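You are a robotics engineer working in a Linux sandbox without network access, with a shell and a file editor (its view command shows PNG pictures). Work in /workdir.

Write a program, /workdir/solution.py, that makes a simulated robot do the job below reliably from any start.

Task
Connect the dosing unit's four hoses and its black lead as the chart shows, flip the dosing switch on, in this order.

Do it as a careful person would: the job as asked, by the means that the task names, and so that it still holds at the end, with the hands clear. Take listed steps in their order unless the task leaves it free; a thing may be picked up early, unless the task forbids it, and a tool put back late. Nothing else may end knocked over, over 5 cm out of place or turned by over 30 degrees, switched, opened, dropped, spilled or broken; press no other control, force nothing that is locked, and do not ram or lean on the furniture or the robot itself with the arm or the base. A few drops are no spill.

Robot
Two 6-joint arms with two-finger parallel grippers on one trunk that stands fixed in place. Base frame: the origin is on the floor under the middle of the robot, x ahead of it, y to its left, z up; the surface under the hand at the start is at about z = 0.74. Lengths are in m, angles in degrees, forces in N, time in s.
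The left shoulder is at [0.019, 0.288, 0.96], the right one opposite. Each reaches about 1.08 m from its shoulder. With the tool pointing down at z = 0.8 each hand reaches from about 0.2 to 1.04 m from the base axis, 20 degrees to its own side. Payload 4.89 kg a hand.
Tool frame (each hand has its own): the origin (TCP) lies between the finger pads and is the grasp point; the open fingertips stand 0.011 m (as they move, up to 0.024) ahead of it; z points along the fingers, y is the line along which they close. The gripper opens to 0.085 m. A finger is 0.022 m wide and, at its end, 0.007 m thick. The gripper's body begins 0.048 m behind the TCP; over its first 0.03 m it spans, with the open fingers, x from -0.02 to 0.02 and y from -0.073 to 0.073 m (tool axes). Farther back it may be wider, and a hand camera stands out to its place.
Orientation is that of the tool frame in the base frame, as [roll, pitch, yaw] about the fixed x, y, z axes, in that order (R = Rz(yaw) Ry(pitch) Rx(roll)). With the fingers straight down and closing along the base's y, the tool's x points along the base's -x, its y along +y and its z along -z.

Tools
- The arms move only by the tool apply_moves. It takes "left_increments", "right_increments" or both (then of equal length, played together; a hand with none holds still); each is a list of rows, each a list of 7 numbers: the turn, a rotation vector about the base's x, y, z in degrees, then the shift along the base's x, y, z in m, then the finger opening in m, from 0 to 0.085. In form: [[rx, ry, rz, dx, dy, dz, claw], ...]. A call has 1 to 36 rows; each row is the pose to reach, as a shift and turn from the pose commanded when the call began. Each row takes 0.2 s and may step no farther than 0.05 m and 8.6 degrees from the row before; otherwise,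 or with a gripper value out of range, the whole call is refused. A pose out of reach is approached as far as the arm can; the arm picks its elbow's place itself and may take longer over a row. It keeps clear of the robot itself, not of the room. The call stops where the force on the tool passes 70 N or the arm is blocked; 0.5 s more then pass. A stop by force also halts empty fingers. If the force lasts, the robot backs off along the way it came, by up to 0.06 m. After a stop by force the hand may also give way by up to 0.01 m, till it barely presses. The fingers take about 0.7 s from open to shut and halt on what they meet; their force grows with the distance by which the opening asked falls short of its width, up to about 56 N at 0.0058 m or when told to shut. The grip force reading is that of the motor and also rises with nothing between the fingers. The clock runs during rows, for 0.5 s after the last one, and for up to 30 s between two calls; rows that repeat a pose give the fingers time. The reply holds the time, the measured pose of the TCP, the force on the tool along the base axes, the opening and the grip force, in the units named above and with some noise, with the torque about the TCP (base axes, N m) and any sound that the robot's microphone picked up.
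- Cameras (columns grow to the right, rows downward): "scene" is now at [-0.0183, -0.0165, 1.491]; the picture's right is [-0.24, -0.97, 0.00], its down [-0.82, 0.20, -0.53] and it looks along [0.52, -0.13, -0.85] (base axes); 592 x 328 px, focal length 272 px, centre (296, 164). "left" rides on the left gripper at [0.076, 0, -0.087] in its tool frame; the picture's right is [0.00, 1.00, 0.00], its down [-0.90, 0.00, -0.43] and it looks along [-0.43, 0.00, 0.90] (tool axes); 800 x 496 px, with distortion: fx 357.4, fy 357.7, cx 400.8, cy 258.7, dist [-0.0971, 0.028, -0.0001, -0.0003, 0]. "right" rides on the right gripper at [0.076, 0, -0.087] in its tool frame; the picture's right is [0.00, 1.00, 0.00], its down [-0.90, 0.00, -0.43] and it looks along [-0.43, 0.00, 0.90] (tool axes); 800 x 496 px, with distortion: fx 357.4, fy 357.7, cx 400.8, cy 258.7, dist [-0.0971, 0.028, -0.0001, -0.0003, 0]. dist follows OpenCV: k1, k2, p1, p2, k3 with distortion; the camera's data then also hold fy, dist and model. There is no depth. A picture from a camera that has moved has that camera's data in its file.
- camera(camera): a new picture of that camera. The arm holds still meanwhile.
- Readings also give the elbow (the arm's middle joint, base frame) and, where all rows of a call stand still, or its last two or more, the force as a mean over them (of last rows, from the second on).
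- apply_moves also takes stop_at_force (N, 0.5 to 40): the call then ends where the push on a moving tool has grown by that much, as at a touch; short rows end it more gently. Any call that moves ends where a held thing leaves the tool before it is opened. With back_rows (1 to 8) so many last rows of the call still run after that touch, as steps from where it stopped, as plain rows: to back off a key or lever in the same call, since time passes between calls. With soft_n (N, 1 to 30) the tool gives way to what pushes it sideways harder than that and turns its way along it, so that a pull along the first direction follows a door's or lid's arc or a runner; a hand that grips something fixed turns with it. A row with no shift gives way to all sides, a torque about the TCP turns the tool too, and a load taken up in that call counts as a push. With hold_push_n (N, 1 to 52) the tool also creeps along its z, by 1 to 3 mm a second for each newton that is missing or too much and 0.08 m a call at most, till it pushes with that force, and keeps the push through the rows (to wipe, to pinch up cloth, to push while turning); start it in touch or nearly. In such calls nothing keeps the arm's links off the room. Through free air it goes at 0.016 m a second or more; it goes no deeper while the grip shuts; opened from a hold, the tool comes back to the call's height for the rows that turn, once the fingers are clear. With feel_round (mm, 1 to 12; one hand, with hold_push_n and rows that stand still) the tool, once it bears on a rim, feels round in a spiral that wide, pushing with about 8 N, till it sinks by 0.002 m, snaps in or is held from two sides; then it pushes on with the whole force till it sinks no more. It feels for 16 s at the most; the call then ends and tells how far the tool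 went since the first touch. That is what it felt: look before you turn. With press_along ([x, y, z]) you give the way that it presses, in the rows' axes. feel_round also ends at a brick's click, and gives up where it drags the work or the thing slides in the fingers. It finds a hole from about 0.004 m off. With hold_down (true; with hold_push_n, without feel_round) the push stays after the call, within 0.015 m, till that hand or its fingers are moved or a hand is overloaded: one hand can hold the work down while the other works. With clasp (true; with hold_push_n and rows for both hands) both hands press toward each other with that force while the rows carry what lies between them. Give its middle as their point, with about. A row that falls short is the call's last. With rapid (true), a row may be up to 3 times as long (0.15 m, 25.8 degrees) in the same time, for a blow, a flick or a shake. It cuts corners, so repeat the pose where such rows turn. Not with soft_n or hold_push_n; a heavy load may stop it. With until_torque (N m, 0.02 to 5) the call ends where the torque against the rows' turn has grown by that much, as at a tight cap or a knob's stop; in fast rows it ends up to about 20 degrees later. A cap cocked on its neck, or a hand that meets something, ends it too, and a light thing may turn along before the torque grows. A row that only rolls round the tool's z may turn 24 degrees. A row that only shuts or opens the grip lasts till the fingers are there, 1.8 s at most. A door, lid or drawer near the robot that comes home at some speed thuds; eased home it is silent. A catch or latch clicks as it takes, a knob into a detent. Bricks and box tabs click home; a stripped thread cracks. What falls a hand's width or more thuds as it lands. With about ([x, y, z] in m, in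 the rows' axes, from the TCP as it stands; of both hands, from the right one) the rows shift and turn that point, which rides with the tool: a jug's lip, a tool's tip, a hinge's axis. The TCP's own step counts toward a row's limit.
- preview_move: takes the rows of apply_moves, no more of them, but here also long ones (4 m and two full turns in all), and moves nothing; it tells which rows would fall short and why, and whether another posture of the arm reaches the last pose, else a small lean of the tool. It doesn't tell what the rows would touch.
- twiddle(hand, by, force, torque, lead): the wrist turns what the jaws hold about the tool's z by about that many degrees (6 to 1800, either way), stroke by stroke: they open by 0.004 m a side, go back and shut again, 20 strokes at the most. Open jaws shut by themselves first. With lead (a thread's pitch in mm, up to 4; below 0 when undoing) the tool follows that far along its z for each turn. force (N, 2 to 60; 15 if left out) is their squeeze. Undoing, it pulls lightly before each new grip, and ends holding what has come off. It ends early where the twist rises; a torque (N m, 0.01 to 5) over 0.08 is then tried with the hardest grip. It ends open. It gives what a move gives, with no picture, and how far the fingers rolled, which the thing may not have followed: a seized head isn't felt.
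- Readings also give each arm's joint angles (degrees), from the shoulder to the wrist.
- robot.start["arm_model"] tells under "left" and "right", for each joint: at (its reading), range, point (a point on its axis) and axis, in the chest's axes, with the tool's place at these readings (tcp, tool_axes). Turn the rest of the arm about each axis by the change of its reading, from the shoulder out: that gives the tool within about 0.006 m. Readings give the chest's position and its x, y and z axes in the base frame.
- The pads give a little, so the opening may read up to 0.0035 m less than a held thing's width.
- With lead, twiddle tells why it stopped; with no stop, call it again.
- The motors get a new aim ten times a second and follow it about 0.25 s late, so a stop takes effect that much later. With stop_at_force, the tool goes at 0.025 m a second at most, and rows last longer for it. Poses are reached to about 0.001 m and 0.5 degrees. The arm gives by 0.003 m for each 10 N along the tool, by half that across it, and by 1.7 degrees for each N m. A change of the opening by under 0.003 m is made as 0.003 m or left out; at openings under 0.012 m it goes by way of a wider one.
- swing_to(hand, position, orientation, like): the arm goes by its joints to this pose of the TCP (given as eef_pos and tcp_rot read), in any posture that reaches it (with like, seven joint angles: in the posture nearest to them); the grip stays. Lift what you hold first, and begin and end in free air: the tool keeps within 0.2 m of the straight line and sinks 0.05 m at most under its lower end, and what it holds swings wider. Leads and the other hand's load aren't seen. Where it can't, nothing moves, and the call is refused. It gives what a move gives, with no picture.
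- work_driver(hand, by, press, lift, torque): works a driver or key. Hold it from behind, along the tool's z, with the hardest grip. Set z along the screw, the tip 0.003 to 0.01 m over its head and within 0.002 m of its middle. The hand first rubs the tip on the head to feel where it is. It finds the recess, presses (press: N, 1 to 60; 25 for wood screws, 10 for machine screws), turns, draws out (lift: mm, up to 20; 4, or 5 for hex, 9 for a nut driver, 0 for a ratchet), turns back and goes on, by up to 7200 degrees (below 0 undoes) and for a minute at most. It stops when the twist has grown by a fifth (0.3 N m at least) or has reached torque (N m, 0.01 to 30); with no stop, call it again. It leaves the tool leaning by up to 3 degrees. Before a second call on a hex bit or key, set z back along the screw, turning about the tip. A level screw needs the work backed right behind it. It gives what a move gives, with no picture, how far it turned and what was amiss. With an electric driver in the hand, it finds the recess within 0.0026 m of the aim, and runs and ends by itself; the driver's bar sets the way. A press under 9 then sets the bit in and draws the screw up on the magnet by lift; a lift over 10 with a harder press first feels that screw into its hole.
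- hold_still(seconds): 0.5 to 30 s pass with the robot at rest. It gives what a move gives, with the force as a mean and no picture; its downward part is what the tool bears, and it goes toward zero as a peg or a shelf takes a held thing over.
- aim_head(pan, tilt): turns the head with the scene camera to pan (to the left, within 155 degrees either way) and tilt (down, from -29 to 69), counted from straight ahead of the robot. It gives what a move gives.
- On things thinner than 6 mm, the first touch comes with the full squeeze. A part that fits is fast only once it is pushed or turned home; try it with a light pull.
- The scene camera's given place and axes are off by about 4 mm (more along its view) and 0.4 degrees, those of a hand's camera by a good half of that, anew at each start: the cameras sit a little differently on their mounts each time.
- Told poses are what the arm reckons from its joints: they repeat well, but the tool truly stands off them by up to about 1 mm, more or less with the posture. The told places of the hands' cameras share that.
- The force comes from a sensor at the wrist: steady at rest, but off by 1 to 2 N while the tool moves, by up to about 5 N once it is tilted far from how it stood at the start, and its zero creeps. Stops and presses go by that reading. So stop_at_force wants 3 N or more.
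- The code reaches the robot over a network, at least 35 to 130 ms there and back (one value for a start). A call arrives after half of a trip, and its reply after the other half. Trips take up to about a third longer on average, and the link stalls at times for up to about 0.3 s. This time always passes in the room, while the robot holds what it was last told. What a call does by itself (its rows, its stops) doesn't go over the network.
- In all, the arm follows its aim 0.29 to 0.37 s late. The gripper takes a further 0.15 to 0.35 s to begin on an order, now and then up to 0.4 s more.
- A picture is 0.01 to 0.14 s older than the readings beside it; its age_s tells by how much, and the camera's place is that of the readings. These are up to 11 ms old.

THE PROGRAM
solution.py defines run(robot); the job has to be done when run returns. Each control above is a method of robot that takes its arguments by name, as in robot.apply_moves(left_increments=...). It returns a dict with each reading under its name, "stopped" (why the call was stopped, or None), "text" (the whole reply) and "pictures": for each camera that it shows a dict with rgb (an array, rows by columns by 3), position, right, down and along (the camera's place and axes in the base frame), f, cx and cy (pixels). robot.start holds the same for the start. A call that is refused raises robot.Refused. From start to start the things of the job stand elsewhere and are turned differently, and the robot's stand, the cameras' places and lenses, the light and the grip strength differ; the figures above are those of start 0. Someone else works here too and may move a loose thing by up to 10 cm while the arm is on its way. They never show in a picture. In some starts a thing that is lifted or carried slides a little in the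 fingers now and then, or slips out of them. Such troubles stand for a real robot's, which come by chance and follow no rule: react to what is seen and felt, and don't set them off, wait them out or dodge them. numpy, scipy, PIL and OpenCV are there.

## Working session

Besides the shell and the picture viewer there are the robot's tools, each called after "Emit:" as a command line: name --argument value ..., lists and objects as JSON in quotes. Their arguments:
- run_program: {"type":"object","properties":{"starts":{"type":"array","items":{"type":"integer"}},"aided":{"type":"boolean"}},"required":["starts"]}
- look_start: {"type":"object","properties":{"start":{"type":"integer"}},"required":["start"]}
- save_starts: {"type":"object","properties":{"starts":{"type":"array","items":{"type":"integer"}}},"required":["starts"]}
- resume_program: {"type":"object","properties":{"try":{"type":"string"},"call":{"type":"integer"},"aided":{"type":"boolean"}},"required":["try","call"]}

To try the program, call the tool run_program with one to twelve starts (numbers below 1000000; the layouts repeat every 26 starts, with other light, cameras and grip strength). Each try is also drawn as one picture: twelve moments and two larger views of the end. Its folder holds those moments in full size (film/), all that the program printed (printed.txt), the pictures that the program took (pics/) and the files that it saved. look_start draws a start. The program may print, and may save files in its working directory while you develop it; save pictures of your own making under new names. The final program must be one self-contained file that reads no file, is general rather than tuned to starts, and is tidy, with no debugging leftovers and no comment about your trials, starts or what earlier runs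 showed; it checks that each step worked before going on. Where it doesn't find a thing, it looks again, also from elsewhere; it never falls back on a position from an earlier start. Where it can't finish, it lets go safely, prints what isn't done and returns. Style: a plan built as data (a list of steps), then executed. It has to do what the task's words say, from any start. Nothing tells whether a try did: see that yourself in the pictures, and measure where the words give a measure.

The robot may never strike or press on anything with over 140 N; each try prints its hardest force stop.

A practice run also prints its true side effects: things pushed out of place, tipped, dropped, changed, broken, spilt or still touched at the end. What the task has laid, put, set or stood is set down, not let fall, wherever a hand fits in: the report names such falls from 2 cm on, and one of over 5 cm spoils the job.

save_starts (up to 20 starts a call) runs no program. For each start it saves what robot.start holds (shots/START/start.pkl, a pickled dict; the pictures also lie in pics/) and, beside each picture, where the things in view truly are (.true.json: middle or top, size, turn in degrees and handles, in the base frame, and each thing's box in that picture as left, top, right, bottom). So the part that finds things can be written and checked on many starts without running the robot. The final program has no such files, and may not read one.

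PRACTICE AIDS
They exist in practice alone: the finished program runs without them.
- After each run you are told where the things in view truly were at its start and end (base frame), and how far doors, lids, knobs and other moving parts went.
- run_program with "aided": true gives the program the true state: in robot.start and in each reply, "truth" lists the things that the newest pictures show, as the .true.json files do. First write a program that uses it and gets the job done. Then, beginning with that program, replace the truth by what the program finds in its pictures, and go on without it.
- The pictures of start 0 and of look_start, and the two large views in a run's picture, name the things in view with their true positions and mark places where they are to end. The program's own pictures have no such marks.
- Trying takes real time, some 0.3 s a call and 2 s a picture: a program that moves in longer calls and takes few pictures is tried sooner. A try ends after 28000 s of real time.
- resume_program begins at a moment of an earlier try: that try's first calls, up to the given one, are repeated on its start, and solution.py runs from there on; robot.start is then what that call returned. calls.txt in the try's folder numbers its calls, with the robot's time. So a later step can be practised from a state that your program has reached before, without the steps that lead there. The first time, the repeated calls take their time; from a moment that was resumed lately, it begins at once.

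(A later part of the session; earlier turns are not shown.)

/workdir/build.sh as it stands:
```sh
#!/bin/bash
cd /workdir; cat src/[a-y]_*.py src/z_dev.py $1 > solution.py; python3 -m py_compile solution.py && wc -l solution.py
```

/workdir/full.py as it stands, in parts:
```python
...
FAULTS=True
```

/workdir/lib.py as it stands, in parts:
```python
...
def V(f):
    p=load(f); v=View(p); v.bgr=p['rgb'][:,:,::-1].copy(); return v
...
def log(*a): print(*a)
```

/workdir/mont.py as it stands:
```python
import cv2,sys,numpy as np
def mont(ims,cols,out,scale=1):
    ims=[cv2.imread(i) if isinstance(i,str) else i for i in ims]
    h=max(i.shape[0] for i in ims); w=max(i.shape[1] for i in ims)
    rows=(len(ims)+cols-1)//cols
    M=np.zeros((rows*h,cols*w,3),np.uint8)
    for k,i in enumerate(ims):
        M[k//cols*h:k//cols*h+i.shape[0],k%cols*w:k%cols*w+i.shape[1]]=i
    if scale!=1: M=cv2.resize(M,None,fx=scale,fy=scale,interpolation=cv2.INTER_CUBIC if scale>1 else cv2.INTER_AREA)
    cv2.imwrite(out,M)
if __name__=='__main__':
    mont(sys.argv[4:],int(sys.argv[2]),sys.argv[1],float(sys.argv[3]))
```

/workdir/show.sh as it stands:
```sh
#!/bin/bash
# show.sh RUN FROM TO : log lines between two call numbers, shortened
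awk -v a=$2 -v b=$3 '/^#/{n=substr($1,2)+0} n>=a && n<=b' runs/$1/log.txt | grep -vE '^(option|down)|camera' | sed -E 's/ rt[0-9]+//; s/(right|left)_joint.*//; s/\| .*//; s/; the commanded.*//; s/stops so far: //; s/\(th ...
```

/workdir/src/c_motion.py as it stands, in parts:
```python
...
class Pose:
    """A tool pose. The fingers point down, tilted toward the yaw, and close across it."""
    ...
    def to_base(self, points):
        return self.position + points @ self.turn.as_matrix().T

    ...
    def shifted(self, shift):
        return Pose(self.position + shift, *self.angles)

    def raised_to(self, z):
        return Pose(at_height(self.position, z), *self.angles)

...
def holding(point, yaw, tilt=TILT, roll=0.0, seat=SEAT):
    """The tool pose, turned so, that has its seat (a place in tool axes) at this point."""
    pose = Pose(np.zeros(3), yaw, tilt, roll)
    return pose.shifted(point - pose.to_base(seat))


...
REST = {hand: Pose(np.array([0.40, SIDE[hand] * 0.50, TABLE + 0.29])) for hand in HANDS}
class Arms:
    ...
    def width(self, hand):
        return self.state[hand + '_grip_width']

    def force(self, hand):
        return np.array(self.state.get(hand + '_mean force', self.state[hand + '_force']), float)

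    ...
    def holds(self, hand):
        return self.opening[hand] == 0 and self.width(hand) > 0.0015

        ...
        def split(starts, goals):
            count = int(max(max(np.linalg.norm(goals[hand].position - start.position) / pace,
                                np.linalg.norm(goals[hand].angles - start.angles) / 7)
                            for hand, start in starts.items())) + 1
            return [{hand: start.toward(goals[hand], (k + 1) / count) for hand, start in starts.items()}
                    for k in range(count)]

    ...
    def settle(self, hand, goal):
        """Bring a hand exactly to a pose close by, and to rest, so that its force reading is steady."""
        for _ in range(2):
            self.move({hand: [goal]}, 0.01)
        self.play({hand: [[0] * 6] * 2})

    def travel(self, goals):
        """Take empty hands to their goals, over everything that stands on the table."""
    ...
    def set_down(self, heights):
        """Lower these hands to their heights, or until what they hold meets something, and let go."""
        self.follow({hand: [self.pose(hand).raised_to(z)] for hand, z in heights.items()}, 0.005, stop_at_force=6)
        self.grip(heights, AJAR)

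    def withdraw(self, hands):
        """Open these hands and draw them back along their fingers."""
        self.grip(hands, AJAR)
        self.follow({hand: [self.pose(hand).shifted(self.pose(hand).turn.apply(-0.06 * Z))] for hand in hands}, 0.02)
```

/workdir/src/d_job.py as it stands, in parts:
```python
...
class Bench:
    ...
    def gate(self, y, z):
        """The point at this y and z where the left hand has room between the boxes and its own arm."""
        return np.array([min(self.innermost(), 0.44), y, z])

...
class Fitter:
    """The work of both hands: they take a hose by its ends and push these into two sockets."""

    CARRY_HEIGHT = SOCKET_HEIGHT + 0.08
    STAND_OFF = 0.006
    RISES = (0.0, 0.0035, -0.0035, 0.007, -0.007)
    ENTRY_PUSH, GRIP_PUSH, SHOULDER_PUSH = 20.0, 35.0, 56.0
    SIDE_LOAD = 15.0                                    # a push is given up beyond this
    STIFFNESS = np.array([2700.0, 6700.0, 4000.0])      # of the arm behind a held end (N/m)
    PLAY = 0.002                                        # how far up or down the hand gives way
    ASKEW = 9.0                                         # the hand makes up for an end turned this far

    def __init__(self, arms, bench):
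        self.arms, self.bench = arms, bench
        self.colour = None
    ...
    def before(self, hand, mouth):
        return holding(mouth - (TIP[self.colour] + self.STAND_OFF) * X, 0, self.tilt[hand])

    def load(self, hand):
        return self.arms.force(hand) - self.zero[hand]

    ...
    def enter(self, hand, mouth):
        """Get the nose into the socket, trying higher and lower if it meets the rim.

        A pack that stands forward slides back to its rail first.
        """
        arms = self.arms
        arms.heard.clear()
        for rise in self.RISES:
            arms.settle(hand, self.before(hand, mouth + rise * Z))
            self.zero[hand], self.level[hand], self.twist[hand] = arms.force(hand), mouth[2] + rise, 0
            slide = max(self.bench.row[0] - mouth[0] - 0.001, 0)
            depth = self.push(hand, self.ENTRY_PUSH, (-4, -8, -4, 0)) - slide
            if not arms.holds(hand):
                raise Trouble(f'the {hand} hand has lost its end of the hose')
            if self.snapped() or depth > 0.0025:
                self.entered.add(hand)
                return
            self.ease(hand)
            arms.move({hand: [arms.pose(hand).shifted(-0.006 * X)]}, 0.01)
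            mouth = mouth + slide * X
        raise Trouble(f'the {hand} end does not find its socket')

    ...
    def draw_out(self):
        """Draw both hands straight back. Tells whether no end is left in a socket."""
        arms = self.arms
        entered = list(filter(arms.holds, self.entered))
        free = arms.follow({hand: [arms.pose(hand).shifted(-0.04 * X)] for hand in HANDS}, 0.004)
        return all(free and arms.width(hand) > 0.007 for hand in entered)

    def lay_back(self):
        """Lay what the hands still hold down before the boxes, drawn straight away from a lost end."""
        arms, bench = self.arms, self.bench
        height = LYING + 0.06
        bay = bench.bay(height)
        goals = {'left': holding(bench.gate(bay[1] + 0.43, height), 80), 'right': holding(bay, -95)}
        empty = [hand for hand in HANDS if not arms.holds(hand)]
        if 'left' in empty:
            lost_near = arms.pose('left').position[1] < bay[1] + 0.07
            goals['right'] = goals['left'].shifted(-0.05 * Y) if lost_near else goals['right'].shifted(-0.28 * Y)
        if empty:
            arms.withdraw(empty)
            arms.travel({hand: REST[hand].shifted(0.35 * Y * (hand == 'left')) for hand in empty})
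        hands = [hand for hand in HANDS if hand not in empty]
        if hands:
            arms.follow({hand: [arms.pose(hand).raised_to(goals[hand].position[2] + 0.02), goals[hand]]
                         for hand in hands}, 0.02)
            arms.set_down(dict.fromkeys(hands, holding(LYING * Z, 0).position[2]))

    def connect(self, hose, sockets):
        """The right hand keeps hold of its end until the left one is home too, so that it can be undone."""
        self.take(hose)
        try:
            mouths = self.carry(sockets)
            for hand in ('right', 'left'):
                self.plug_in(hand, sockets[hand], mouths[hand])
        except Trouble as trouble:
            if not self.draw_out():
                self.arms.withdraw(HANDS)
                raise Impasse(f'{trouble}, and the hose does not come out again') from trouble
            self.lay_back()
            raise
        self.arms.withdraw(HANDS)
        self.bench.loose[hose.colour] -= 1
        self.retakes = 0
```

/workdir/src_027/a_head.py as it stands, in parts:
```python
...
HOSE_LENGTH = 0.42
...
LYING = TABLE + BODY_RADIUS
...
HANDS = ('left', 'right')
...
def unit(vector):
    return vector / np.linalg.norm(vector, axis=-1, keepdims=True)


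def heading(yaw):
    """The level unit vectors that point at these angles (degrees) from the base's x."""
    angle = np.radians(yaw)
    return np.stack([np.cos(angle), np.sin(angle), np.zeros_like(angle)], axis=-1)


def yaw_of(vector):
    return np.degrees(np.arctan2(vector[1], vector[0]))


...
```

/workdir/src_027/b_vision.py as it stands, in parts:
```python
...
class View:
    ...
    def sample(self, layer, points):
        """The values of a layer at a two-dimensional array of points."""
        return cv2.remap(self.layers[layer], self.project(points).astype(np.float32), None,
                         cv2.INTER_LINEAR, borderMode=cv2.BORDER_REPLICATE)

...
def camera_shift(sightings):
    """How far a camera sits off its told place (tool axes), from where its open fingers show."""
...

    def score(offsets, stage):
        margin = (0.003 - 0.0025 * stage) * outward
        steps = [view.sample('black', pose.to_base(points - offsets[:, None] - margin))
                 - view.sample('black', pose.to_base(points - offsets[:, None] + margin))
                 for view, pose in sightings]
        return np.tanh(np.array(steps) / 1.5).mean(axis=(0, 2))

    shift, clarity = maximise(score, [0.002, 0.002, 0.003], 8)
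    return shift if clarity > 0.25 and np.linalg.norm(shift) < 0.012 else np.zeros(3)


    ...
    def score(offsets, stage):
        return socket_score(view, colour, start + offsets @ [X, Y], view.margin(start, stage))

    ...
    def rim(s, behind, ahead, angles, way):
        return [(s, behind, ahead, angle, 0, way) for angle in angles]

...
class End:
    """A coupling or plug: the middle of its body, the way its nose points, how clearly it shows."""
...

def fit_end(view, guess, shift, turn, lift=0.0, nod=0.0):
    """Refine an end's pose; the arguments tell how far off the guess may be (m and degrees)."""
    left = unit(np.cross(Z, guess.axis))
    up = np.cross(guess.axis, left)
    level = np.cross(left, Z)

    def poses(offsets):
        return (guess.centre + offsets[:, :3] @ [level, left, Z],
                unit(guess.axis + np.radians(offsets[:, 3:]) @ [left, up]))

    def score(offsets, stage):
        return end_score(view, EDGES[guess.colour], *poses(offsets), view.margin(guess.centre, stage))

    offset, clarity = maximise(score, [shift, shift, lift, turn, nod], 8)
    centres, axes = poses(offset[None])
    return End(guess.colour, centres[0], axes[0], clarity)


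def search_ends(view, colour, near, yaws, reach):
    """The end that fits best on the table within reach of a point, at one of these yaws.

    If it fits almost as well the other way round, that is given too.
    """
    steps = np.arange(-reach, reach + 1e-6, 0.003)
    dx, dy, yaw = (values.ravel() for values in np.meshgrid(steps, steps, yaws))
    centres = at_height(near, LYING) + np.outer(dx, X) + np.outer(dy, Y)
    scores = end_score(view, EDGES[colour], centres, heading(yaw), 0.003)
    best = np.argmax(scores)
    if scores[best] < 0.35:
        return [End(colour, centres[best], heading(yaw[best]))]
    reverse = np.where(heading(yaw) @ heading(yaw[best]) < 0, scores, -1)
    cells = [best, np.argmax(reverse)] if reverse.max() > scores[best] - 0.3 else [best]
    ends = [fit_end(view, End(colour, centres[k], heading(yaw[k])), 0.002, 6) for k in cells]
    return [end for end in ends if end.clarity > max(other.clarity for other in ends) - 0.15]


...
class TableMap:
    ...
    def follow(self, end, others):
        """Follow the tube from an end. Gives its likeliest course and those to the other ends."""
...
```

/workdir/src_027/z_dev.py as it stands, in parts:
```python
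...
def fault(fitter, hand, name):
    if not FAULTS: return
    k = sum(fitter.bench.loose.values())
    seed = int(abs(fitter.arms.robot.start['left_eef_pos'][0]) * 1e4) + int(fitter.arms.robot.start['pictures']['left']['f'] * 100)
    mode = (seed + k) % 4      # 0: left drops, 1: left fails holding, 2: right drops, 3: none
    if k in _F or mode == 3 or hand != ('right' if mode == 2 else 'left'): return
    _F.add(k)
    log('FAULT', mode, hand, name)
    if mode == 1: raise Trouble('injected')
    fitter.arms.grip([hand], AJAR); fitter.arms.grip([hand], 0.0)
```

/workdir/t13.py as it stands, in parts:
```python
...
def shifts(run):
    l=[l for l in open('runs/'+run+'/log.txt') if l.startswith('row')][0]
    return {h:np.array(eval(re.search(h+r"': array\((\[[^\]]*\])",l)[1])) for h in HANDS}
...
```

```bash
cd /workdir && grep -E '^row' runs/028_start*/log.txt | sed -E 's/array//g; s/runs.028_//; s/.log.txt//' | cut -c1-170; n=$(grep -n '^socket left rinse aid pack' runs/028_start68/log.txt | sed -n 2p | cut -d: -f1); sed -n "$((n-6)),$((n+3))p" runs/028_start68/log.txt | cut -c1-200;  n=$(grep -n '^push left blue -3.1' runs/028_start68/log.txt | head -1 | cut -d: -f1); sed -n "$((n-9)),$((n))p" runs/028_start68/log.txt | cut -c1-200; n=$(grep -n '^push left blue -1.9:-0 0.5' runs/028_start68/log.txt | head -1 | cut -d: -f1); sed -n "$((n-13)),$((n))p" runs/028_start68/log.txt | cut -c1-200; grep -m1 'passed its limit' runs/028_start68/log.txt | cut -c1-300; cat lib.py pic.py
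```

```text
start54:row [ 0.5042 -0.115   0.7845] {'left': ([-0.0017,  0.0041,  0.0063]), 'right': ([ 0.0004,  0.0026, -0.0001])}
start55:row [ 0.5043 -0.1129  0.7845] {'left': ([ 0.0019, -0.0002,  0.0004]), 'right': ([ 0.0014,  0.0022, -0.0015])}
start56:row [ 0.5035 -0.1128  0.7845] {'left': ([ 0.0013,  0.0005, -0.0026]), 'right': ([ 0.003 ,  0.0025, -0.0007])}
start57:row [ 0.5543 -0.0642  0.7845] {'left': ([ 0.0027,  0.0021, -0.    ]), 'right': ([-0.0014,  0.0008,  0.0021])}
start64:row [ 0.5546 -0.1636  0.7845] {'left': ([0.    , 0.0018, 0.0019]), 'right': ([-0.0021, -0.0009,  0.0028])}
start65:row [ 0.552  -0.2125  0.7845] {'left': ([-0.0041,  0.0027,  0.0009]), 'right': ([ 0.0013, -0.0013,  0.0046])}
start66:row [ 0.5529 -0.163   0.7845] {'left': ([0.0017, 0.0016, 0.0027]), 'right': ([ 0.0054,  0.0003, -0.0046])}
start67:row [ 0.5028 -0.213   0.7845] {'left': ([-0.0022,  0.0008, -0.0004]), 'right': ([-0.0008, -0.0018,  0.0048])}
start68:row [ 0.5058 -0.1658  0.7845] {'left': ([0., 0., 0.]), 'right': ([ 0.0027,  0.0028, -0.0034])}
start69:row [ 0.6056 -0.1136  0.7845] {'left': ([ 0.0044, -0.0019,  0.0019]), 'right': ([0.0001, 0.0002, 0.0036])}
#315 t656.6 rt1015 l [0.4164, 0.4034, 0.7676] [-179.9, 22.9, -117.5] F[-0.4, -2.0, 1.4] w0.0168 r [0.2891, -0.0093, 0.7674] [179.9, 23.3, 87.8] F[-0.2, -0.3, 0.5] w0.0168
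#316 t661.4 rt1028 l [0.4423, 0.1827, 0.8831] [179.8, 23.3, 180.0] F[0.2, -0.9, 1.2] w0.0168 r [0.4424, -0.1032, 0.8835] [-179.8, 22.8, -179.8] F[-0.3, 0.2, -0.6] w0.0168
#317 camera right
socket right rinse aid IN [-0.0012  0.0017  0.    ] 0.7239184975624084
held right -1.0
#318 camera left
socket left rinse aid pack OUT [ 0.0012 -0.0006  0.    ] 0.7763097882270813
held left -4.0
#319 t664.0 rt1036 l [0.4571, 0.1429, 0.804] [179.9, 20.6, 179.8] F[0.2, -1.0, 0.8] w0.0168 r [0.4525, -0.0614, 0.8037] [179.9, 23.2, 180.0] F[-0.9, -0.2, 0.4] w0.0168
#320 t665.2 rt1039 r [0.4568, -0.0605, 0.8027] [179.9, 22.7, 180.0] F[-0.7, 0.4, -0.2] w0.0168
#335 t680.2 rt1075 l [0.4617, 0.1419, 0.8037] [-179.6, 20.6, 180.0] F[0.2, -1.7, 1.2] w0.0168
#336 t681.4 rt1077 l [0.4618, 0.1419, 0.8037] [-179.6, 20.6, 180.0] F[-0.2, -1.3, 1.1] w0.0168
#337 t682.3 rt1080 l [0.4644, 0.1416, 0.8036] [179.9, 20.7, -179.7] F[0.0, -1.4, 0.9] w0.0168
#338 t683.3 rt1083 l [0.4666, 0.1419, 0.8033] [179.8, 20.4, 179.8] F[-3.0, -1.5, 0.5] w0.0168
#339 t684.2 rt1084 l [0.4667, 0.1419, 0.8035] [179.8, 20.2, 179.7] F[-12.0, -0.5, 4.0] w0.0168
#340 t685.2 rt1087 l [0.4675, 0.1406, 0.8029] [176.9, 19.9, 179.2] F[-17.4, -0.3, 2.5] w0.0168
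#341 t686.1 rt1090 l [0.4678, 0.1398, 0.8028] [172.9, 19.9, 177.2] F[-19.9, 0.4, 3.3] w0.0168
#342 t687.1 rt1092 l [0.4677, 0.1403, 0.8027] [175.0, 20.1, 178.3] F[-19.0, -2.9, 0.9] w0.0168
#343 t688.0 rt1094 l [0.4674, 0.1419, 0.8025] [179.0, 20.5, 179.7] F[-19.0, -2.3, 0.6] w0.0168
push left blue -3.1:-0 -0.5:0 1.6:3 1.7:12 2.4:17(-4) 2.7:20(-8) 2.6:19(-4) 2.5:19 [] z -1.5
#787 t1318.8 rt2360 l [0.463, 0.1423, 0.8048] [-180.0, 20.1, -180.0] F[-0.7, -1.0, 1.4] w0.0168
#788 t1320.0 rt2363 l [0.4632, 0.1422, 0.8035] [-180.0, 20.1, -180.0] F[-0.7, -1.0, 1.6] w0.0168
#789 t1321.1 rt2365 l [0.4632, 0.1422, 0.8035] [-180.0, 20.1, -180.0] F[-0.6, -0.8, 1.6] w0.0168
#790 t1322.1 rt2368 l [0.4654, 0.1426, 0.8039] [179.5, 20.7, 179.9] F[-0.4, -1.0, 1.3] w0.0168
#791 t1323.0 rt2370 l [0.4682, 0.1422, 0.8037] [-179.9, 20.1, -179.9] F[-0.8, -0.9, 1.3] w0.0168
#792 t1324.0 rt2373 l [0.4704, 0.1436, 0.8043] [-180.0, 20.5, -179.9] F[-5.9, 0.9, 2.3] w0.0168
#793 t1325.0 rt2376 l [0.4712, 0.1443, 0.8045] [179.8, 20.0, 179.8] F[-11.3, 2.9, 3.5] w0.0168
#794 t1325.9 rt2379 l [0.4749, 0.1443, 0.8042] [179.9, 20.0, 179.8] F[-10.5, 1.9, 2.6] w0.0168
#795 t1326.9 rt2381 l [0.4763, 0.1444, 0.8039] [-179.8, 20.1, -179.8] F[-13.9, 2.8, 3.6] w0.0168
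#796 t1327.9 rt2384 l [0.4769, 0.1434, 0.8041] [176.7, 19.9, 178.8] F[-17.9, 0.2, 2.9] w0.0168
#797 t1328.9 rt2387 l [0.4771, 0.1423, 0.8037] [173.1, 19.9, 177.5] F[-21.0, 0.2, 2.8] w0.0168
#798 t1329.8 rt2390 l [0.477, 0.1428, 0.8037] [174.6, 20.2, 177.9] F[-20.6, 0.5, 2.9] w0.0168
#799 t1330.8 rt2393 l [0.4774, 0.1438, 0.8037] [178.7, 20.5, 179.9] F[-20.1, 0.3, 1.6] w0.0168
push left blue -1.9:-0 0.5:-0 3.1:0 5.5:5 6.1:11 9.8:10 11.2:13 11.8:17(-4) 12.0:20(-8) 12.0:20(-4) 12.5:19 [] z -0.3
#924 t1541.6 rt2797 l [0.4837, 0.246, 0.8046] [-177.2, 19.4, -179.1] F[-6.8, -1.3, 0.3] w0.0168 heard: snap stops so far: 1, the hardest at 70 N stopped in row 1 (left hand): the force on the tool passed its limit at 70 N (the readings are from after the 
import glob,json,os,sys,time
import numpy as np, cv2
np.set_printoptions(precision=4,suppress=True,linewidth=200)
exec(''.join(open(f).read() for f in sorted(glob.glob('/workdir/src/[a-y]_*.py'))))
from geo import load
from mont import mont
def V(f):
    p=load(f); v=View(p); v.bgr=p['rgb'][:,:,::-1].copy(); return v
def draw_end(im,v,e,col=(0,255,0),k=1):
    a,b,c=v.project(np.array([e.centre-COLLAR_END*e.axis,e.centre+TIP[e.colour]*e.axis,e.centre]))*k+(k-1)/2
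    cv2.line(im,tuple(np.int32(a*16)),tuple(np.int32(b*16)),col,1,cv2.LINE_AA,4); cv2.circle(im,tuple(np.int32(b*16)),32,col,-1,cv2.LINE_AA,4)
    cv2.putText(im,'%.2f'%e.clarity,(int(c[0])-12,int(c[1])-10),0,0.4,(0,255,255),1)
def draw_hose(im,v,h,col):
    cv2.polylines(im,[np.int32(v.project(h.path))],False,col,1,cv2.LINE_AA)
    for e in h.ends: draw_end(im,v,e,col)
def log(*a): print(*a)
import glob,sys,os
def pics(run):
    d='/workdir/runs/'+run
    calls=[int(l.split()[0]) for l in open(d+'/calls.txt') if 'camera' in l]
    fs=[f for f in sorted(glob.glob(d+'/pics/*.png'),key=lambda f:int(os.path.basename(f).split('_')[0])) if not os.path.basename(f).startswith('000')]
    return dict(zip(calls[::-1],fs[::-1]))
if __name__=='__main__':
    p=pics(sys.argv[1]); print(*[p[int(n)] for n in sys.argv[2:]])
```

```bash
cd /workdir && ./show.sh 028_start68 908 926 260; ./show.sh 028_start68 0 8 200; ls runs/028_start68/pics | head -12; cat runs/028_start68/calls.txt | head -8 | cut -c1-150; cat geo.py | head -30; cat runs/028_start68/pics/$(ls runs/028_start68/pics | grep json | sed -n 4p)
```

```text
#908 t1525.3 r [0.4785,0.0366,0.8011] [150.1,19.8,168.7] F[-1.4,1.0,-1.8] w0.0168
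#909 t1526.4 l [0.4624,0.243,0.8049] [-179.7,18.4,-179.8] F[-0.8,-1.0,0.4] w0.0168
#910 t1527.6 l [0.4626,0.2441,0.8045] [179.7,18.5,179.5] F[-1.0,-0.7,0.8] w0.0168
#911 t1528.8 l [0.4626,0.2441,0.8045] [179.7,18.5,179.5] F[-0.8,-0.8,0.9] w0.0168
#912 t1529.7 l [0.4657,0.2439,0.8045] [-179.7,18.4,-179.8] F[-0.3,-1.1,0.4] w0.0168
#913 t1530.7 l [0.4685,0.2438,0.8045] [179.7,18.5,-180.0] F[-1.1,-0.6,0.9] w0.0168
#914 t1531.8 l [0.4704,0.2445,0.8052] [180.0,18.8,-180.0] F[-4.8,2.7,4.8] w0.0168
#915 t1532.9 l [0.472,0.2448,0.8054] [179.8,18.1,-179.9] F[-9.8,2.3,3.0] w0.0168
#916 t1533.8 l [0.4754,0.2448,0.8056] [-179.8,18.2,-180.0] F[-6.8,1.5,1.7] w0.0168
#917 t1534.8 l [0.4768,0.2451,0.8053] [-179.8,18.2,-179.9] F[-11.6,1.1,3.5] w0.0168
#918 t1535.8 l [0.478,0.2449,0.8052] [179.6,18.4,180.0] F[-16.5,0.8,3.7] w0.0168
#919 t1536.7 l [0.4787,0.2439,0.8053] [176.9,18.1,179.1] F[-20.2,2.9,2.8] w0.0168
#920 t1537.7 l [0.4791,0.243,0.8052] [173.1,18.1,177.4] F[-20.0,0.6,1.6] w0.0168
#921 t1538.6 l [0.479,0.2434,0.8049] [174.8,18.7,178.3] F[-20.6,1.0,2.7] w0.0168
#922 t1539.6 l [0.4794,0.2445,0.8051] [178.6,18.6,179.5] F[-19.6,0.0,2.9] w0.0168
push left red -3.0:-0 0.0:-1 2.9:0 4.9:4 6.2:9 9.7:6 11.1:11 12.3:16 12.9:19(-4) 13.4:19(-8) 13.5:20(-4) 13.8:19 [] z 0.6
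#923 t1540.5 l [0.4809,0.2452,0.8053] [179.7,18.4,179.9] F[-21.2,-0.9,3.0] w0.0168
#924 t1541.6 l [0.4837,0.246,0.8046] [-177.2,19.4,-179.1] F[-6.8,-1.3,0.3] w0.0168 heard: snap 1,the hardest at 70 N stopped in row 1 (left hand): the force on the tool passed its limit at 70 N 
push left red 13.8:19 15.2:20 18.4:6(7) ['heard: snap'] z 0.3
#925 t1542.7 l [0.4822,0.2472,0.8046] [-174.6,19.3,-178.3] F[2.2,0.1,-4.4] w0.0163 1,the hardest at 70 N
#926 t1544.4 l [0.482,0.2474,0.8045] [-174.4,19.3,-178.2] F[0.0,-1.1,1.3] w0.0299 r [0.4785,0.0366,0.8012] [150.1,19.8,168.7] F[-1.5,0.9,0.1] w0.0299 1,the hardest at 70 N
#1 t1.6 l [0.5786,0.143,1.1318] [-180.0,0.0,-180.0] F[0.2,-0.1,-0.1] w0.0851 r [0.4833,-0.2843,1.142] [-180.0,0.0,-180.0] F[-0.2,-0.2,-0.2] w0.0851
#4 t4.5 l [0.3991,0.1198,1.0301] [-180.0,21.9,-179.9] F[-0.2,-0.8,0.7] w0.0851 r [0.4,-0.22,1.0301] [179.9,22.1,179.9] F[0.0,0.1,-0.2] w0.0851
row [ 0.5058 -0.1658  0.7845] {'left': array([0.,0.,0.]),'right': array([ 0.0027, 0.0028,-0.0034])}
#7 t7.9 l [0.3862,0.1944,1.0302] [-180.0,21.9,-179.9] F[0.1,-0.9,-0.3] w0.0851 r [0.3999,-0.5001,1.0297] [179.9,-0.1,-179.8] F[0.9,-0.3,0.4] w0.0851
pack detergent pack OUT [0.0018 0.0035 0.    ] 0.7055174112319946
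pack rinse aid pack OUT [0.0016 0.002  0.    ] 0.6783332824707031
000_left.json
000_left.png
000_right.json
000_right.png
000_scene.json
000_scene.png
002_left.json
002_left.png
003_right.json
003_right.png
005_left.json
005_left.png
1 1.6 s apply_moves
2 1.7 s camera
3 1.8 s camera
4 4.5 s apply_moves
5 4.5 s camera
6 4.7 s camera
7 7.9 s apply_moves
8 8.0 s camera
import numpy as np, cv2, json, pickle
def load(png):
    j=json.load(open(png[:-4]+'.json')); j={k:(np.array(v) if isinstance(v,list) else v) for k,v in j.items()}
    j['rgb']=cv2.imread(png)[:,:,::-1].copy(); return j
def K(p): return np.array([[p['f'],0,p['cx']],[0,p.get('fy',p['f']),p['cy']],[0,0,1]])
def ray(p,uv):
    n=cv2.undistortPointsIter(np.array(uv,float).reshape(-1,1,2),K(p),np.array(p.get('dist',np.zeros(5)),float),None,None,(3,30,1e-9)).reshape(-1,2)
    d=n[:,:1]*p['right']+n[:,1:]*p['down']+p['along']; return d/np.linalg.norm(d,axis=1,keepdims=True)
def hit(p,uv,ax,val):
    d=ray(p,uv); t=(val-p['position'][ax])/d[:,ax]; return p['position']+d*t[:,None]
def proj(p,X):
    X=np.array(X,float).reshape(-1,3)-p['position']; c=np.stack([X@p['right'],X@p['down'],X@p['along']],1)
    return cv2.projectPoints(c,np.zeros(3),np.zeros(3),K(p),np.array(p.get('dist',np.zeros(5)),float))[0].reshape(-1,2)
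def tri(obs):
    A=np.zeros((3,3));b=np.zeros(3)
    for p,uv in obs:
        d=ray(p,uv)[0];M=np.eye(3)-np.outer(d,d);A+=M;b+=M@p['position']
    X=np.linalg.solve(A,b); return X,[np.round(proj(p,X)[0]-uv,1) for p,uv in obs]
def rect(p,o,u,v,w,h,res):
    a,b=np.meshgrid(np.arange(w)*res,np.arange(h)*res)
    X=np.array(o)+a[...,None]*np.array(u)+b[...,None]*np.array(v)
    uv=proj(p,X).reshape(h,w,2).astype(np.float32)
    return cv2.remap(p['rgb'],uv[...,0],uv[...,1],cv2.INTER_CUBIC)
{"position": [0.5004, 0.1423, 1.2187], "right": [0.0002, 1.0, 0.0004], "down": [0.9027, -0.0003, 0.4303], "along": [0.4303, 0.0002, -0.9027], "f": 357.4, "cx": 400.8, "cy": 258.7, "fy": 357.7, "dist": [-0.0971, 0.028, -0.0001, -0.0003, 0], "model": "radial", "age_s": 0.026}
```

```bash
cd /workdir && cat > t17.py <<'E'
from lib import *
import sys
def sight(f):
    v=V(f); p=load(f)
    # tool pose from the camera's told place
    A=np.array([[0,1,0],[-0.9027,0,-0.4303],[-0.4303,0,0.9027]])
    R=np.linalg.solve(A,np.array([p['right'],p['down'],p['along']])).T
    turn=Rotation.from_matrix(R)*Rotation.from_euler('y',180,degrees=True)
    yaw,pitch,roll=turn.as_euler('ZYX',degrees=True)
    return v,Pose(p['position']-R@np.array([0.076,0,-0.087]),yaw,-pitch,roll)
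_m=maximise; last=[None]
def maximise(*a,**k):
    last[0]=_m(*a,**k); return last[0]
if __name__=='__main__':
  seen=set()
  for d in sorted(glob.glob('runs/02[5-9]_start*')):
    s=d.split('start')[1]
    if s in seen: continue
    seen.add(s); out=[]
    for h in HANDS:
        fs=[f for f in sorted(glob.glob(d+'/pics/0*_%s.png'%h)) if '/000' not in f][:2]
        camera_shift([sight(f) for f in fs]); out.append('%s %.2f'%(np.round(1000*last[0][0],1),last[0][1]))
    print(s,*out)
E
python3 t17.py; grep -o "point.\{0,200\}" -m1 start0/*.txt 2>/dev/null | head -2
```

```text
Traceback (most recent call last):
  File "/workdir/t17.py", line 22, in <module>
    camera_shift([sight(f) for f in fs]); out.append('%s %.2f'%(np.round(1000*last[0][0],1),last[0][1]))
                                                                              ~~~~~~~^^^
TypeError: 'NoneType' object is not subscriptable
```

```bash
cd /workdir && sed -i 's/^_m=maximise; last=\[None\]/import lib\n_m=maximise; last=[None]/; s/^if __name__/lib.maximise=maximise\nif __name__/' t17.py && python3 t17.py
```

```text
0 [0.8 1.1 1.6] 0.53 [-2.8 -1.3  0.7] 0.57
1 [-1.  -0.2  3.5] 0.41 [ 1.8  2.8 -2.3] 0.55
12 [-1.3 -0.1  2.1] 0.48 [-0.4  0.9  3.2] 0.59
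15 [-0.9 -2.2  3.7] 0.47 [ 2.1 -0.7  4.2] 0.61
5 [-0.4  0.6  3. ] 0.46 [ 0.2 -2.9  1. ] 0.61
7 [0.8 1.  1.3] 0.48 [-0.5  1.8  1.8] 0.54
38 [ 1.7 -0.3 -1.5] 0.51 [1.6 2.4 1. ] 0.53
39 [-0.5 -3.1  4.8] 0.55 [-0.7  1.3  2.5] 0.49
40 [-2.3  1.3  0.8] 0.55 [ 0.3 -0.2 -0.1] 0.53
43 [ 0.3 -0.7  3.7] 0.50 [-1.3 -1.7  4.2] 0.47
44 [ 1.7 -1.2  2.8] 0.48 [ 1.3 -0.3  0.3] 0.56
49 [ 1.9 -0.6  1.3] 0.52 [-1.4 -0.3  0.7] 0.55
52 [-1.4  2.8 -1.9] 0.54 [-1.7  0.5  7. ] 0.59
53 [-1.4  1.2  5.6] 0.48 [-1.5  1.6  2.2] 0.41
57 [1.  0.1 0.1] 0.53 [-3.2  0.7  2. ] 0.63
59 [0.9 0.3 4.8] 0.49 [-0.5  1.6  2.8] 0.55
60 [-1.  -0.8  1.9] 0.58 [-1.  -0.8 -0.1] 0.65
63 [0.7 0.7 1. ] 0.63 [-0.   1.9  3.8] 0.45
54 [-0.6  2.6  5.4] 0.47 [-0.2  1.4 -0.6] 0.61
55 [1.7 1.9 0.3] 0.46 [ 2.3  2.9 -2.3] 0.57
56 [ 2.2  1.2 -3.2] 0.52 [ 3.5  2.3 -0.9] 0.59
58 [ 0.3  0.6 -0.6] 0.43 [-1.  -0.6  0.9] 0.64
61 [-1.4 -1.   4.4] 0.53 [ 0.7 -0.8 -0.6] 0.64
62 [ 1.4  1.1 -2.3] 0.49 [-1.1  1.2 -0.4] 0.60
64 [0.8 0.4 1.4] 0.58 [-2.7 -2.   2.7] 0.60
65 [-1.8  2.   0.2] 0.37 [ 1.3 -2.8  4.2] 0.58
66 [0.7 0.2 2.6] 0.51 [ 4.3  0.3 -4.6] 0.50
67 [-1.   1.7 -0.6] 0.55 [-0.8 -2.5  4.7] 0.52
68 [2.4 0.8 4.7] 0.50 [ 3.   1.6 -4. ] 0.51
69 [ 2.1 -1.3  2. ] 0.59 [0.3 1.6 2.8] 0.40
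```

```bash
cd /workdir && cat > t17.py <<'E'
from lib import *
import lib, re
def poses(d):
    out={}
    for l in open(d+'/log.txt'):
        m=re.match(r'#(1|4) ',l)
        if m:
            for h,p,r in re.findall(r' ([lr]) (\[[^]]*\]) (\[[^]]*\])',l):
                turn=Rotation.from_euler('xyz',eval(r),degrees=True)*Rotation.from_euler('y',180,degrees=True)
                yaw,pitch,roll=turn.as_euler('ZYX',degrees=True)
                out.setdefault({'l':'left','r':'right'}[h],[]).append(Pose(np.array(eval(p)),yaw,-pitch,roll))
            if m.group(1)=='4': return out
def sightings(d,h):
    fs=[f for f in sorted(glob.glob(d+'/pics/0*_%s.png'%h)) if '/000' not in f][:2]
    return list(zip(map(V,fs),poses(d)[h]))
_m=maximise; last=[None]
def maximise(*a,**k):
    last[0]=_m(*a,**k); return last[0]
lib.maximise=maximise
def runs():
  seen=set()
  for d in sorted(glob.glob('runs/02[5-9]_start*')):
    s=d.split('start')[1]
    if s not in seen: seen.add(s); yield s,d
if __name__=='__main__':
  for s,d in runs():
    out=[]
    for h in HANDS:
        camera_shift(sightings(d,h)); out.append('%s %.2f'%(np.round(1000*last[0][0],1),last[0][1]))
    print(s,*out)
E
python3 t17.py
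```

```text
0 [-0.7  1.3  2.1] 0.52 [-2.8 -0.4  0.8] 0.57
1 [0.7 1.9 3. ] 0.38 [ 3.7  3.  -2.3] 0.53
12 [-1.5 -2.2  2.3] 0.47 [-0.9  0.3  3.4] 0.54
15 [-0.2 -0.2  3.5] 0.45 [3.2 0.1 4.3] 0.60
5 [1.  0.  3.2] 0.45 [ 1.1 -3.6  1.1] 0.61
7 [ 1.7 -0.5  1. ] 0.46 [-0.6  0.9  2.2] 0.54
38 [ 3.3  1.7 -1.6] 0.52 [3.3 2.6 1. ] 0.53
39 [ 1.2 -4.4  4.5] 0.52 [ 0.  -0.   2.4] 0.47
40 [-1.  -0.7  0.5] 0.47 [-0.1 -0.9  0.2] 0.51
43 [-1.   0.3  3.8] 0.44 [-0.9 -0.6  4.1] 0.41
44 [2.3 0.9 3.1] 0.45 [2.7 0.4 0.6] 0.51
49 [ 0.6 -0.8  1.8] 0.50 [-1.5  0.3  0.9] 0.49
52 [-3.4  4.8 -2.3] 0.49 [-0.9  2.   7.2] 0.57
53 [0.3 1.3 5.7] 0.45 [-1.5  1.   3.1] 0.59
57 [ 2.7  2.1 -0. ] 0.52 [-1.5  0.9  2.1] 0.63
59 [0.8 2.3 4.7] 0.47 [0.2 2.5 3.1] 0.54
60 [-1.8 -0.6  1.5] 0.36 [-1.2  0.  -0.3] 0.58
63 [ 1.6 -1.7  1.4] 0.56 [-0.9  1.   4.9] 0.57
54 [-1.8  4.1  6.3] 0.53 [ 0.5  2.6 -0.2] 0.61
55 [ 1.9 -0.2  0.5] 0.46 [ 1.4  2.2 -1.5] 0.53
56 [ 1.2  0.6 -2.7] 0.52 [ 2.9  2.4 -0.6] 0.59
58 [-0.6 -0.1 -0.6] 0.37 [-1.5 -0.1  1.1] 0.63
61 [-2.5 -1.6  4.4] 0.36 [-0.1 -0.   0. ] 0.62
62 [ 1.1  2.6 -2.1] 0.43 [-0.4  2.  -0.2] 0.60
64 [0.  1.8 1.9] 0.49 [-2.1 -0.9  2.8] 0.60
65 [-4.1  2.7  0.9] 0.42 [ 1.3 -1.3  4.6] 0.56
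66 [1.7 1.6 2.7] 0.52 [ 5.4  0.3 -4.6] 0.49
67 [-2.2  0.8 -0.4] 0.48 [-0.8 -1.8  4.8] 0.31
68 [1.6 1.5 4.7] 0.24 [ 2.7  2.8 -3.4] 0.50
69 [ 4.4 -1.9  1.9] 0.57 [0.1 0.2 3.6] 0.58
```

```bash
cd /workdir && cat > t18.py <<'E'
from t17 import *
import lib
keep=[None]
def grab(score,*a,**k):
    keep[0]=score; return _m(score,*a,**k)
from t17 import _m
lib.maximise=grab
st=np.arange(-0.009,0.0091,0.0003)
for s,d in runs():
    out=[]
    for h in HANDS:
        r=camera_shift(sightings(d,h)); score=keep[0]
        best=(-1,None)
        for z in np.arange(-0.010,0.0121,0.0003):
            g=np.stack(np.meshgrid(st,st,[z]),-1).reshape(-1,3); sc=score(g,1.0); k=sc.argmax()
            if sc[k]>best[0]: best=sc[k],g[k]
        r2=_m(score,[0.002,0.002,0.003],12,1200)
        out.append('%s %.2f d=%s | big %.2f d=%s'%(np.round(1000*best[1],1),best[0],np.round(1000*(r-best[1]),1),r2[1],np.round(1000*(r2[0]-best[1]),1)))
    print(s,*out,sep='   ')
E
python3 t18.py
```

```text
0   [-0.9  1.2  2.6] 0.53 d=[ 0.2  0.1 -0.5] | big 0.36 d=[ 1.1  0.4 -1.7]   [-3.  -0.3  1.1] 0.57 d=[ 0.2 -0.1 -0.3] | big 0.40 d=[ 0.9 -0.1 -0.9]
1   [-0.3  1.5  3.8] 0.48 d=[ 1.   0.4 -0.8] | big 0.34 d=[ 1.2  0.4 -1.4]   [ 3.6  3.  -2.2] 0.53 d=[ 0.1 -0.  -0.1] | big 0.53 d=[ 0.1 -0.  -0.1]
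12   [-1.8 -2.1  2.6] 0.49 d=[ 0.3 -0.1 -0.3] | big 0.28 d=[ 1.2  0.  -1.5]   [-1.2  0.3  3.8] 0.55 d=[ 0.3  0.  -0.4] | big 0.44 d=[ 0.9  0.1 -0.7]
15   [-0.6 -0.3  3.8] 0.46 d=[ 0.4  0.1 -0.3] | big 0.32 d=[ 1.4  0.5 -1.3]   [ 3.  -0.   4.7] 0.59 d=[ 0.2  0.1 -0.4] | big 0.59 d=[ 0.3  0.1 -0.5]
5   [ 0.9 -0.   3.2] 0.45 d=[ 0.1  0.  -0. ] | big 0.45 d=[ 0.3  0.  -0.2]   [ 0.9 -3.6  1.4] 0.60 d=[ 0.2  0.  -0.3] | big 0.59 d=[ 0.4 -0.  -0.7]
7   [ 1.2 -0.6  1.7] 0.48 d=[ 0.5  0.1 -0.7] | big 0.42 d=[ 0.7  0.2 -1.1]   [-0.6  0.9  2.3] 0.54 d=[ 0.  -0.  -0.1] | big 0.41 d=[ 0.9  0.  -0.9]
38   [ 3.   1.8 -1. ] 0.52 d=[ 0.3 -0.1 -0.6] | big 0.47 d=[ 0.6 -0.  -1.1]   [3.3 2.7 0.8] 0.53 d=[ 0.  -0.1  0.2] | big 0.53 d=[ 0.  -0.1  0.1]
39   [ 1.2 -4.5  4.7] 0.52 d=[-0.   0.1 -0.2] | big 0.52 d=[ 0.   0.1 -0.3]   [-0.3 -0.   2.9] 0.49 d=[ 0.3 -0.  -0.5] | big 0.33 d=[ 1.1  0.1 -1. ]
40   [-1.8 -0.6  1.4] 0.53 d=[ 0.8 -0.1 -0.9] | big 0.37 d=[ 1.2 -0.  -1.4]   [-0.3 -0.9  0.2] 0.52 d=[ 0.2  0.  -0. ] | big 0.42 d=[ 0.8  0.1 -0.3]
43   [-1.5  0.3  4.4] 0.46 d=[ 0.5  0.  -0.6] | big 0.24 d=[ 1.4  0.4 -2. ]   [-1.8 -0.6  4.7] 0.54 d=[ 0.9  0.  -0.6] | big 0.29 d=[ 1.4  0.1 -1.2]
44   [2.4 0.9 3.2] 0.45 d=[-0.1 -0.  -0.1] | big 0.45 d=[ 0.1 -0.1 -0.1]   [2.7 0.3 0.5] 0.51 d=[0.  0.1 0.1] | big 0.51 d=[0.1 0.1 0.1]
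49   [ 0.6 -0.9  1.7] 0.50 d=[0.  0.1 0.1] | big 0.50 d=[ 0.1  0.1 -0. ]   [-1.8  0.3  1.1] 0.52 d=[ 0.3  0.  -0.2] | big 0.31 d=[ 1.2 -0.1 -0.7]
52   [-3.6  4.8 -2.2] 0.49 d=[ 0.2 -0.  -0.1] | big 0.46 d=[ 0.5  0.  -0.3]   [-1.2  2.1  7.4] 0.59 d=[ 0.3 -0.1 -0.2] | big 0.59 d=[ 0.1 -0.1  0. ]
53   [-0.3  1.2  6.2] 0.49 d=[ 0.6  0.1 -0.5] | big 0.39 d=[ 0.9  0.2 -1.2]   [-1.5  0.9  3.2] 0.58 d=[-0.   0.1 -0.1] | big 0.45 d=[ 0.8  0.2 -0.6]
57   [2.4 2.1 0.2] 0.53 d=[ 0.3 -0.  -0.2] | big 0.45 d=[ 0.6  0.  -1. ]   [-1.5  0.9  2.3] 0.63 d=[ 0.  -0.  -0.2] | big 0.63 d=[ 0.1 -0.  -0.2]
59   [0.6 2.1 5. ] 0.47 d=[ 0.2  0.2 -0.3] | big 0.44 d=[ 0.5  0.2 -0.4]   [-0.   2.4  3.5] 0.54 d=[ 0.2  0.1 -0.4] | big 0.44 d=[ 0.7  0.1 -0.7]
60   [-3.  -0.6  2.3] 0.54 d=[ 1.2 -0.  -0.8] | big 0.25 d=[ 1.8  0.4 -1.7]   [-1.5 -0.   0.2] 0.63 d=[ 0.3  0.  -0.5] | big 0.43 d=[ 0.9  0.2 -0.9]
63   [ 1.2 -1.8  2. ] 0.55 d=[ 0.4  0.1 -0.6] | big 0.55 d=[ 0.4  0.2 -0.5]   [-1.2  0.9  5.3] 0.60 d=[ 0.3  0.1 -0.4] | big 0.32 d=[ 1.3 -0.1 -1.1]
54   [-1.8  4.2  6.5] 0.52 d=[ 0.  -0.1 -0.2] | big 0.40 d=[ 0.7  0.1 -1.2]   [ 0.3  2.7 -0.1] 0.61 d=[ 0.2 -0.1 -0.1] | big 0.61 d=[ 0.2 -0.1 -0.1]
55   [ 1.8 -0.3  0.5] 0.46 d=[0.1 0.1 0. ] | big 0.43 d=[ 0.4  0.1 -0.5]   [ 1.5  2.1 -1.3] 0.53 d=[-0.1  0.1 -0.2] | big 0.52 d=[ 0.2  0.1 -0.3]
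56   [ 1.2  0.6 -2.5] 0.51 d=[-0.  -0.  -0.2] | big 0.52 d=[-0.  -0.  -0.1]   [ 3.   2.4 -0.7] 0.58 d=[-0.1  0.   0.1] | big 0.59 d=[-0.1  0.1 -0.1]
58   [-1.2 -0.3 -0.1] 0.40 d=[ 0.6  0.2 -0.5] | big 0.26 d=[ 1.4  0.6 -1.3]   [-1.5 -0.   1.4] 0.61 d=[ 0.  -0.1 -0.3] | big 0.62 d=[ 0.2 -0.2 -0.5]
61   [-3.3 -1.5  4.4] 0.43 d=[ 0.8 -0.1  0. ] | big 0.29 d=[ 1.4  0.1 -0.2]   [-0.  -0.  -0.1] 0.61 d=[-0.1 -0.   0.1] | big 0.62 d=[-0.1 -0.   0. ]
62   [ 1.2  2.7 -2.2] 0.43 d=[-0.1 -0.1  0.1] | big 0.43 d=[-0.1 -0.1  0.1]   [-0.6  2.1 -0.1] 0.59 d=[ 0.2 -0.1 -0.1] | big 0.58 d=[ 0.4 -0.1 -0.2]
64   [-0.   1.8  2. ] 0.49 d=[ 0.  -0.  -0.1] | big 0.38 d=[ 1.   0.1 -1. ]   [-2.4 -0.9  3.2] 0.60 d=[ 0.3 -0.  -0.4] | big 0.45 d=[ 0.9  0.  -0.9]
65   [-4.5  2.7  1.1] 0.44 d=[ 0.4  0.  -0.2] | big 0.29 d=[ 1.6  0.6 -1.1]   [ 1.2 -1.2  4.7] 0.55 d=[ 0.1 -0.1 -0.1] | big 0.56 d=[ 0.1 -0.1 -0.2]
66   [1.5 1.5 2.9] 0.52 d=[ 0.2  0.1 -0.2] | big 0.47 d=[ 0.6  0.1 -0.5]   [ 5.4  0.3 -4.6] 0.49 d=[-0. -0.  0.] | big 0.49 d=[ 0. -0. -0.]
67   [-2.7  0.9  0.2] 0.53 d=[ 0.5 -0.1 -0.6] | big 0.42 d=[ 0.7  0.  -1. ]   [-2.1 -1.8  5.6] 0.49 d=[ 1.3  0.  -0.8] | big 0.27 d=[ 1.9  0.4 -1.7]
68   [0.3 1.5 4.4] 0.45 d=[-0.3 -1.5 -4.4] | big 0.19 d=[ 1.8  0.5 -1. ]   [ 2.4  2.7 -3.1] 0.50 d=[ 0.3  0.1 -0.3] | big 0.49 d=[ 0.4  0.1 -0.6]
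69   [ 4.5 -1.8  1.7] 0.57 d=[-0.1 -0.1  0.2] | big 0.57 d=[-0.1 -0.   0.1]   [-0.   0.3  3.8] 0.59 d=[ 0.1 -0.1 -0.2] | big 0.46 d=[ 0.7  0.  -0.8]
```

```bash
cd /workdir && python3 - <<'E'
p='src/b_vision.py'; s=open(p).read()
def rep(a,b,n=1):
    global s
    assert s.count(a)==n,(a,s.count(a))
    s=s.replace(a,b)
rep("""    def score(offsets, stage):
        margin = (0.003 - 0.0025 * stage) * outward
        steps = [view.sample('black', pose.to_base(points - offsets[:, None] - margin))
                 - view.sample('black', pose.to_base(points - offsets[:, None] + margin))
                 for view, pose in sightings]
        return np.tanh(np.array(steps) / 1.5).mean(axis=(0, 2))

    shift, clarity = maximise(score, [0.002, 0.002, 0.003], 8)
    return shift if clarity > 0.25 and np.linalg.norm(shift) < 0.012 else np.zeros(3)
""","""    def score(shifts):
        steps = [view.sample('black', pose.to_base(points - shifts[:, None] - 0.0005 * outward))
                 - view.sample('black', pose.to_base(points - shifts[:, None] + 0.0005 * outward))
                 for view, pose in sightings]
        return np.tanh(np.array(steps) / 1.5).mean(axis=(0, 2))

    span = np.arange(-0.009, 0.0091, 0.0006)
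    grid = np.stack(np.meshgrid(span, span, span + 0.0015), axis=-1).reshape(-1, 3)
    start = grid[np.argmax(score(grid))]
    offset, clarity = maximise(lambda offsets, _: score(start + offsets), [0.0005] * 3, 4)
    return start + offset if clarity > 0.25 else np.zeros(3)
""")
rep('''def fit_end(view, guess, shift, turn, lift=0.0, nod=0.0):
    """Refine an end's pose; the arguments tell how far off the guess may be (m and degrees)."""
    left = unit(np.cross(Z, guess.axis))
    up = np.cross(guess.axis, left)
    level = np.cross(left, Z)

    def poses(offsets):
        return (guess.centre + offsets[:, :3] @ [level, left, Z],
                unit(guess.axis + np.radians(offsets[:, 3:]) @ [left, up]))
''','''def fit_end(view, guess):
    """Refine the pose of an end that lies on the table."""
    def poses(offsets):
        return guess.centre + offsets[:, :2] @ [X, Y], heading(yaw_of(guess.axis) + offsets[:, 2])
''')
rep("maximise(score, [shift, shift, lift, turn, nod], 8)","maximise(score, [0.002, 0.002, 6], 8)")
rep("fit_end(view, End(colour, centres[k], heading(yaw[k])), 0.002, 6)","fit_end(view, End(colour, centres[k], heading(yaw[k])))")
open(p,'w').write(s)

p='src/d_job.py'; s=open(p).read()
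rep("""    RISES = (0.0, 0.0035, -0.0035, 0.007, -0.007)
""","""    AIMS = 0.001 * np.array([(0, 0, 0), (0, 0, 3.5), (0, 0, -3.5), (0, 3, 1.7), (0, -3, -1.7),
                             (0, -3, 1.7), (0, 3, -1.7), (0, 0, 7), (0, 0, -7)])
""")
rep("Get the nose into the socket, trying higher and lower if it meets the rim.","Get the nose into the socket, trying all round it if it meets the rim.")
rep("""        for rise in self.RISES:
            arms.settle(hand, self.before(hand, mouth + rise * Z))
            self.zero[hand], self.level[hand], self.twist[hand] = arms.force(hand), mouth[2] + rise, 0
""","""        for aim in self.AIMS:
            arms.settle(hand, self.before(hand, mouth + aim))
            self.zero[hand], self.level[hand], self.twist[hand] = arms.force(hand), mouth[2] + aim[2], 0
""")
rep("""        entered = list(filter(arms.holds, self.entered))
""","""        widths = {hand: arms.width(hand) for hand in self.entered if arms.holds(hand)}
""")
rep("""        return all(free and arms.width(hand) > 0.007 for hand in entered)
""","""        return all(free and arms.width(hand) > width - 0.002 for hand, width in widths.items())
""")
rep(s[s.index("    def lay_back(self):"):s.index("    def connect(self, hose, sockets):")],'''    def lay_back(self):
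        """Lay what the hands still hold down straight before the boxes.

        A lone hand draws the hose away from the lost end; without room for that, it lets it hang first.
        """
        arms, bench = self.arms, self.bench
        height = LYING + 0.06
        bay = bench.bay(height)
        far = holding(bench.gate(bay[1] + 0.43, height), 80)
        paths = {'left': [far], 'right': [holding(bay, -95)]}
        empty = [hand for hand in HANDS if not arms.holds(hand)]
        if 'left' in empty and arms.pose('left').position[1] > bay[1] + 0.1:
            paths['right'] = [holding(bay - 0.28 * Y, -95)]
        elif 'left' in empty:
            paths['right'] = [holding(bay + [0.04, 0.04, HOSE_LENGTH], 80), far.shifted(-0.05 * Y)]
        if empty:
            arms.withdraw(empty)
            arms.travel({hand: REST[hand].shifted(0.35 * Y * (hand == 'left')) for hand in empty})
        hands = [hand for hand in HANDS if hand not in empty]
        if hands:
            arms.follow({hand: [arms.pose(hand).raised_to(paths[hand][0].position[2] + 0.02)] + paths[hand]
                         for hand in hands}, 0.02)
            arms.set_down(dict.fromkeys(hands, holding(LYING * Z, 0).position[2]))

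''')
open(p,'w').write(s)
p='src/z_dev.py'; s=open(p).read()
rep("    if k in _F or","    if FAULTS == 'left': mode = 0\n    if k in _F or")
open(p,'w').write(s)
E
cat > t18.py <<'E'
from t17 import *
t=time.time()
for s,d in list(runs())[::3]+[('68','runs/028_start68')]:
    print(s,*['%s %.2f'%(np.round(1000*camera_shift(sightings(d,h)),1),last[0][1]) for h in HANDS])
print(time.time()-t)
E
python3 t18.py; cat t10.py | head -40
```

```text
0 [-0.8  1.3  2.3] 0.53 [-3.  -0.4  1.1] 0.58
15 [-0.5 -0.2  3.9] 0.47 [3.2 0.1 4.4] 0.60
38 [ 3.1  1.7 -1.3] 0.53 [3.3 2.6 0.9] 0.53
43 [-1.4  0.3  4.2] 0.46 [-1.9 -0.7  4.9] 0.56
52 [-3.5  4.8 -2.3] 0.49 [-1.2  2.   7.5] 0.60
59 [0.6 2.2 5. ] 0.48 [-0.1  2.5  3.4] 0.56
54 [-1.9  4.1  6.4] 0.53 [ 0.4  2.6 -0.1] 0.61
58 [-1.2 -0.2 -0.1] 0.41 [-1.5 -0.2  1.3] 0.63
64 [-0.1  1.8  2. ] 0.49 [-2.3 -0.9  3. ] 0.60
67 [-2.8  0.8  0.3] 0.55 [-2.1 -1.9  5.8] 0.50
68 [0.2 1.4 4.5] 0.45 [ 2.5  2.8 -3.2] 0.51
8.163111686706543
from lib import *
for s in range(26,38):
    d=f'runs/010_start{s}'; T=json.load(open(d+'/truth.json')); sw=[t['pivot'] for t in T if 'pivot' in t][0]
    L=sorted(glob.glob(d+'/pics/*_left.png')); row=np.array(sw)-[0.061,0,0]
    views=[V(f) for f in L[2:4]]
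    t=time.time()
    m=TableMap(views,row,lambda P:((P[...,0]<row[0]-0.008)|(P[...,1]>row[1]+0.47))&(P[...,0]>row[0]-0.30)&(P[...,1]>row[1]-0.285))
    hs=m.hoses(HOSE_COUNT,lambda e:False)
    def err(e):
        if e is None: return None
        return int(1000*min(np.linalg.norm((e.centre+(0.013 if e.colour=='black' else 0.002)*e.axis-t['centre'])[:2]) for t in T if t['name'] in (e.colour+' plug',e.colour+' coupling')))
    print(s,'%.1fs'%(time.time()-t),[(h.colour,*map(err,h.ends.values())) for h in hs])
```

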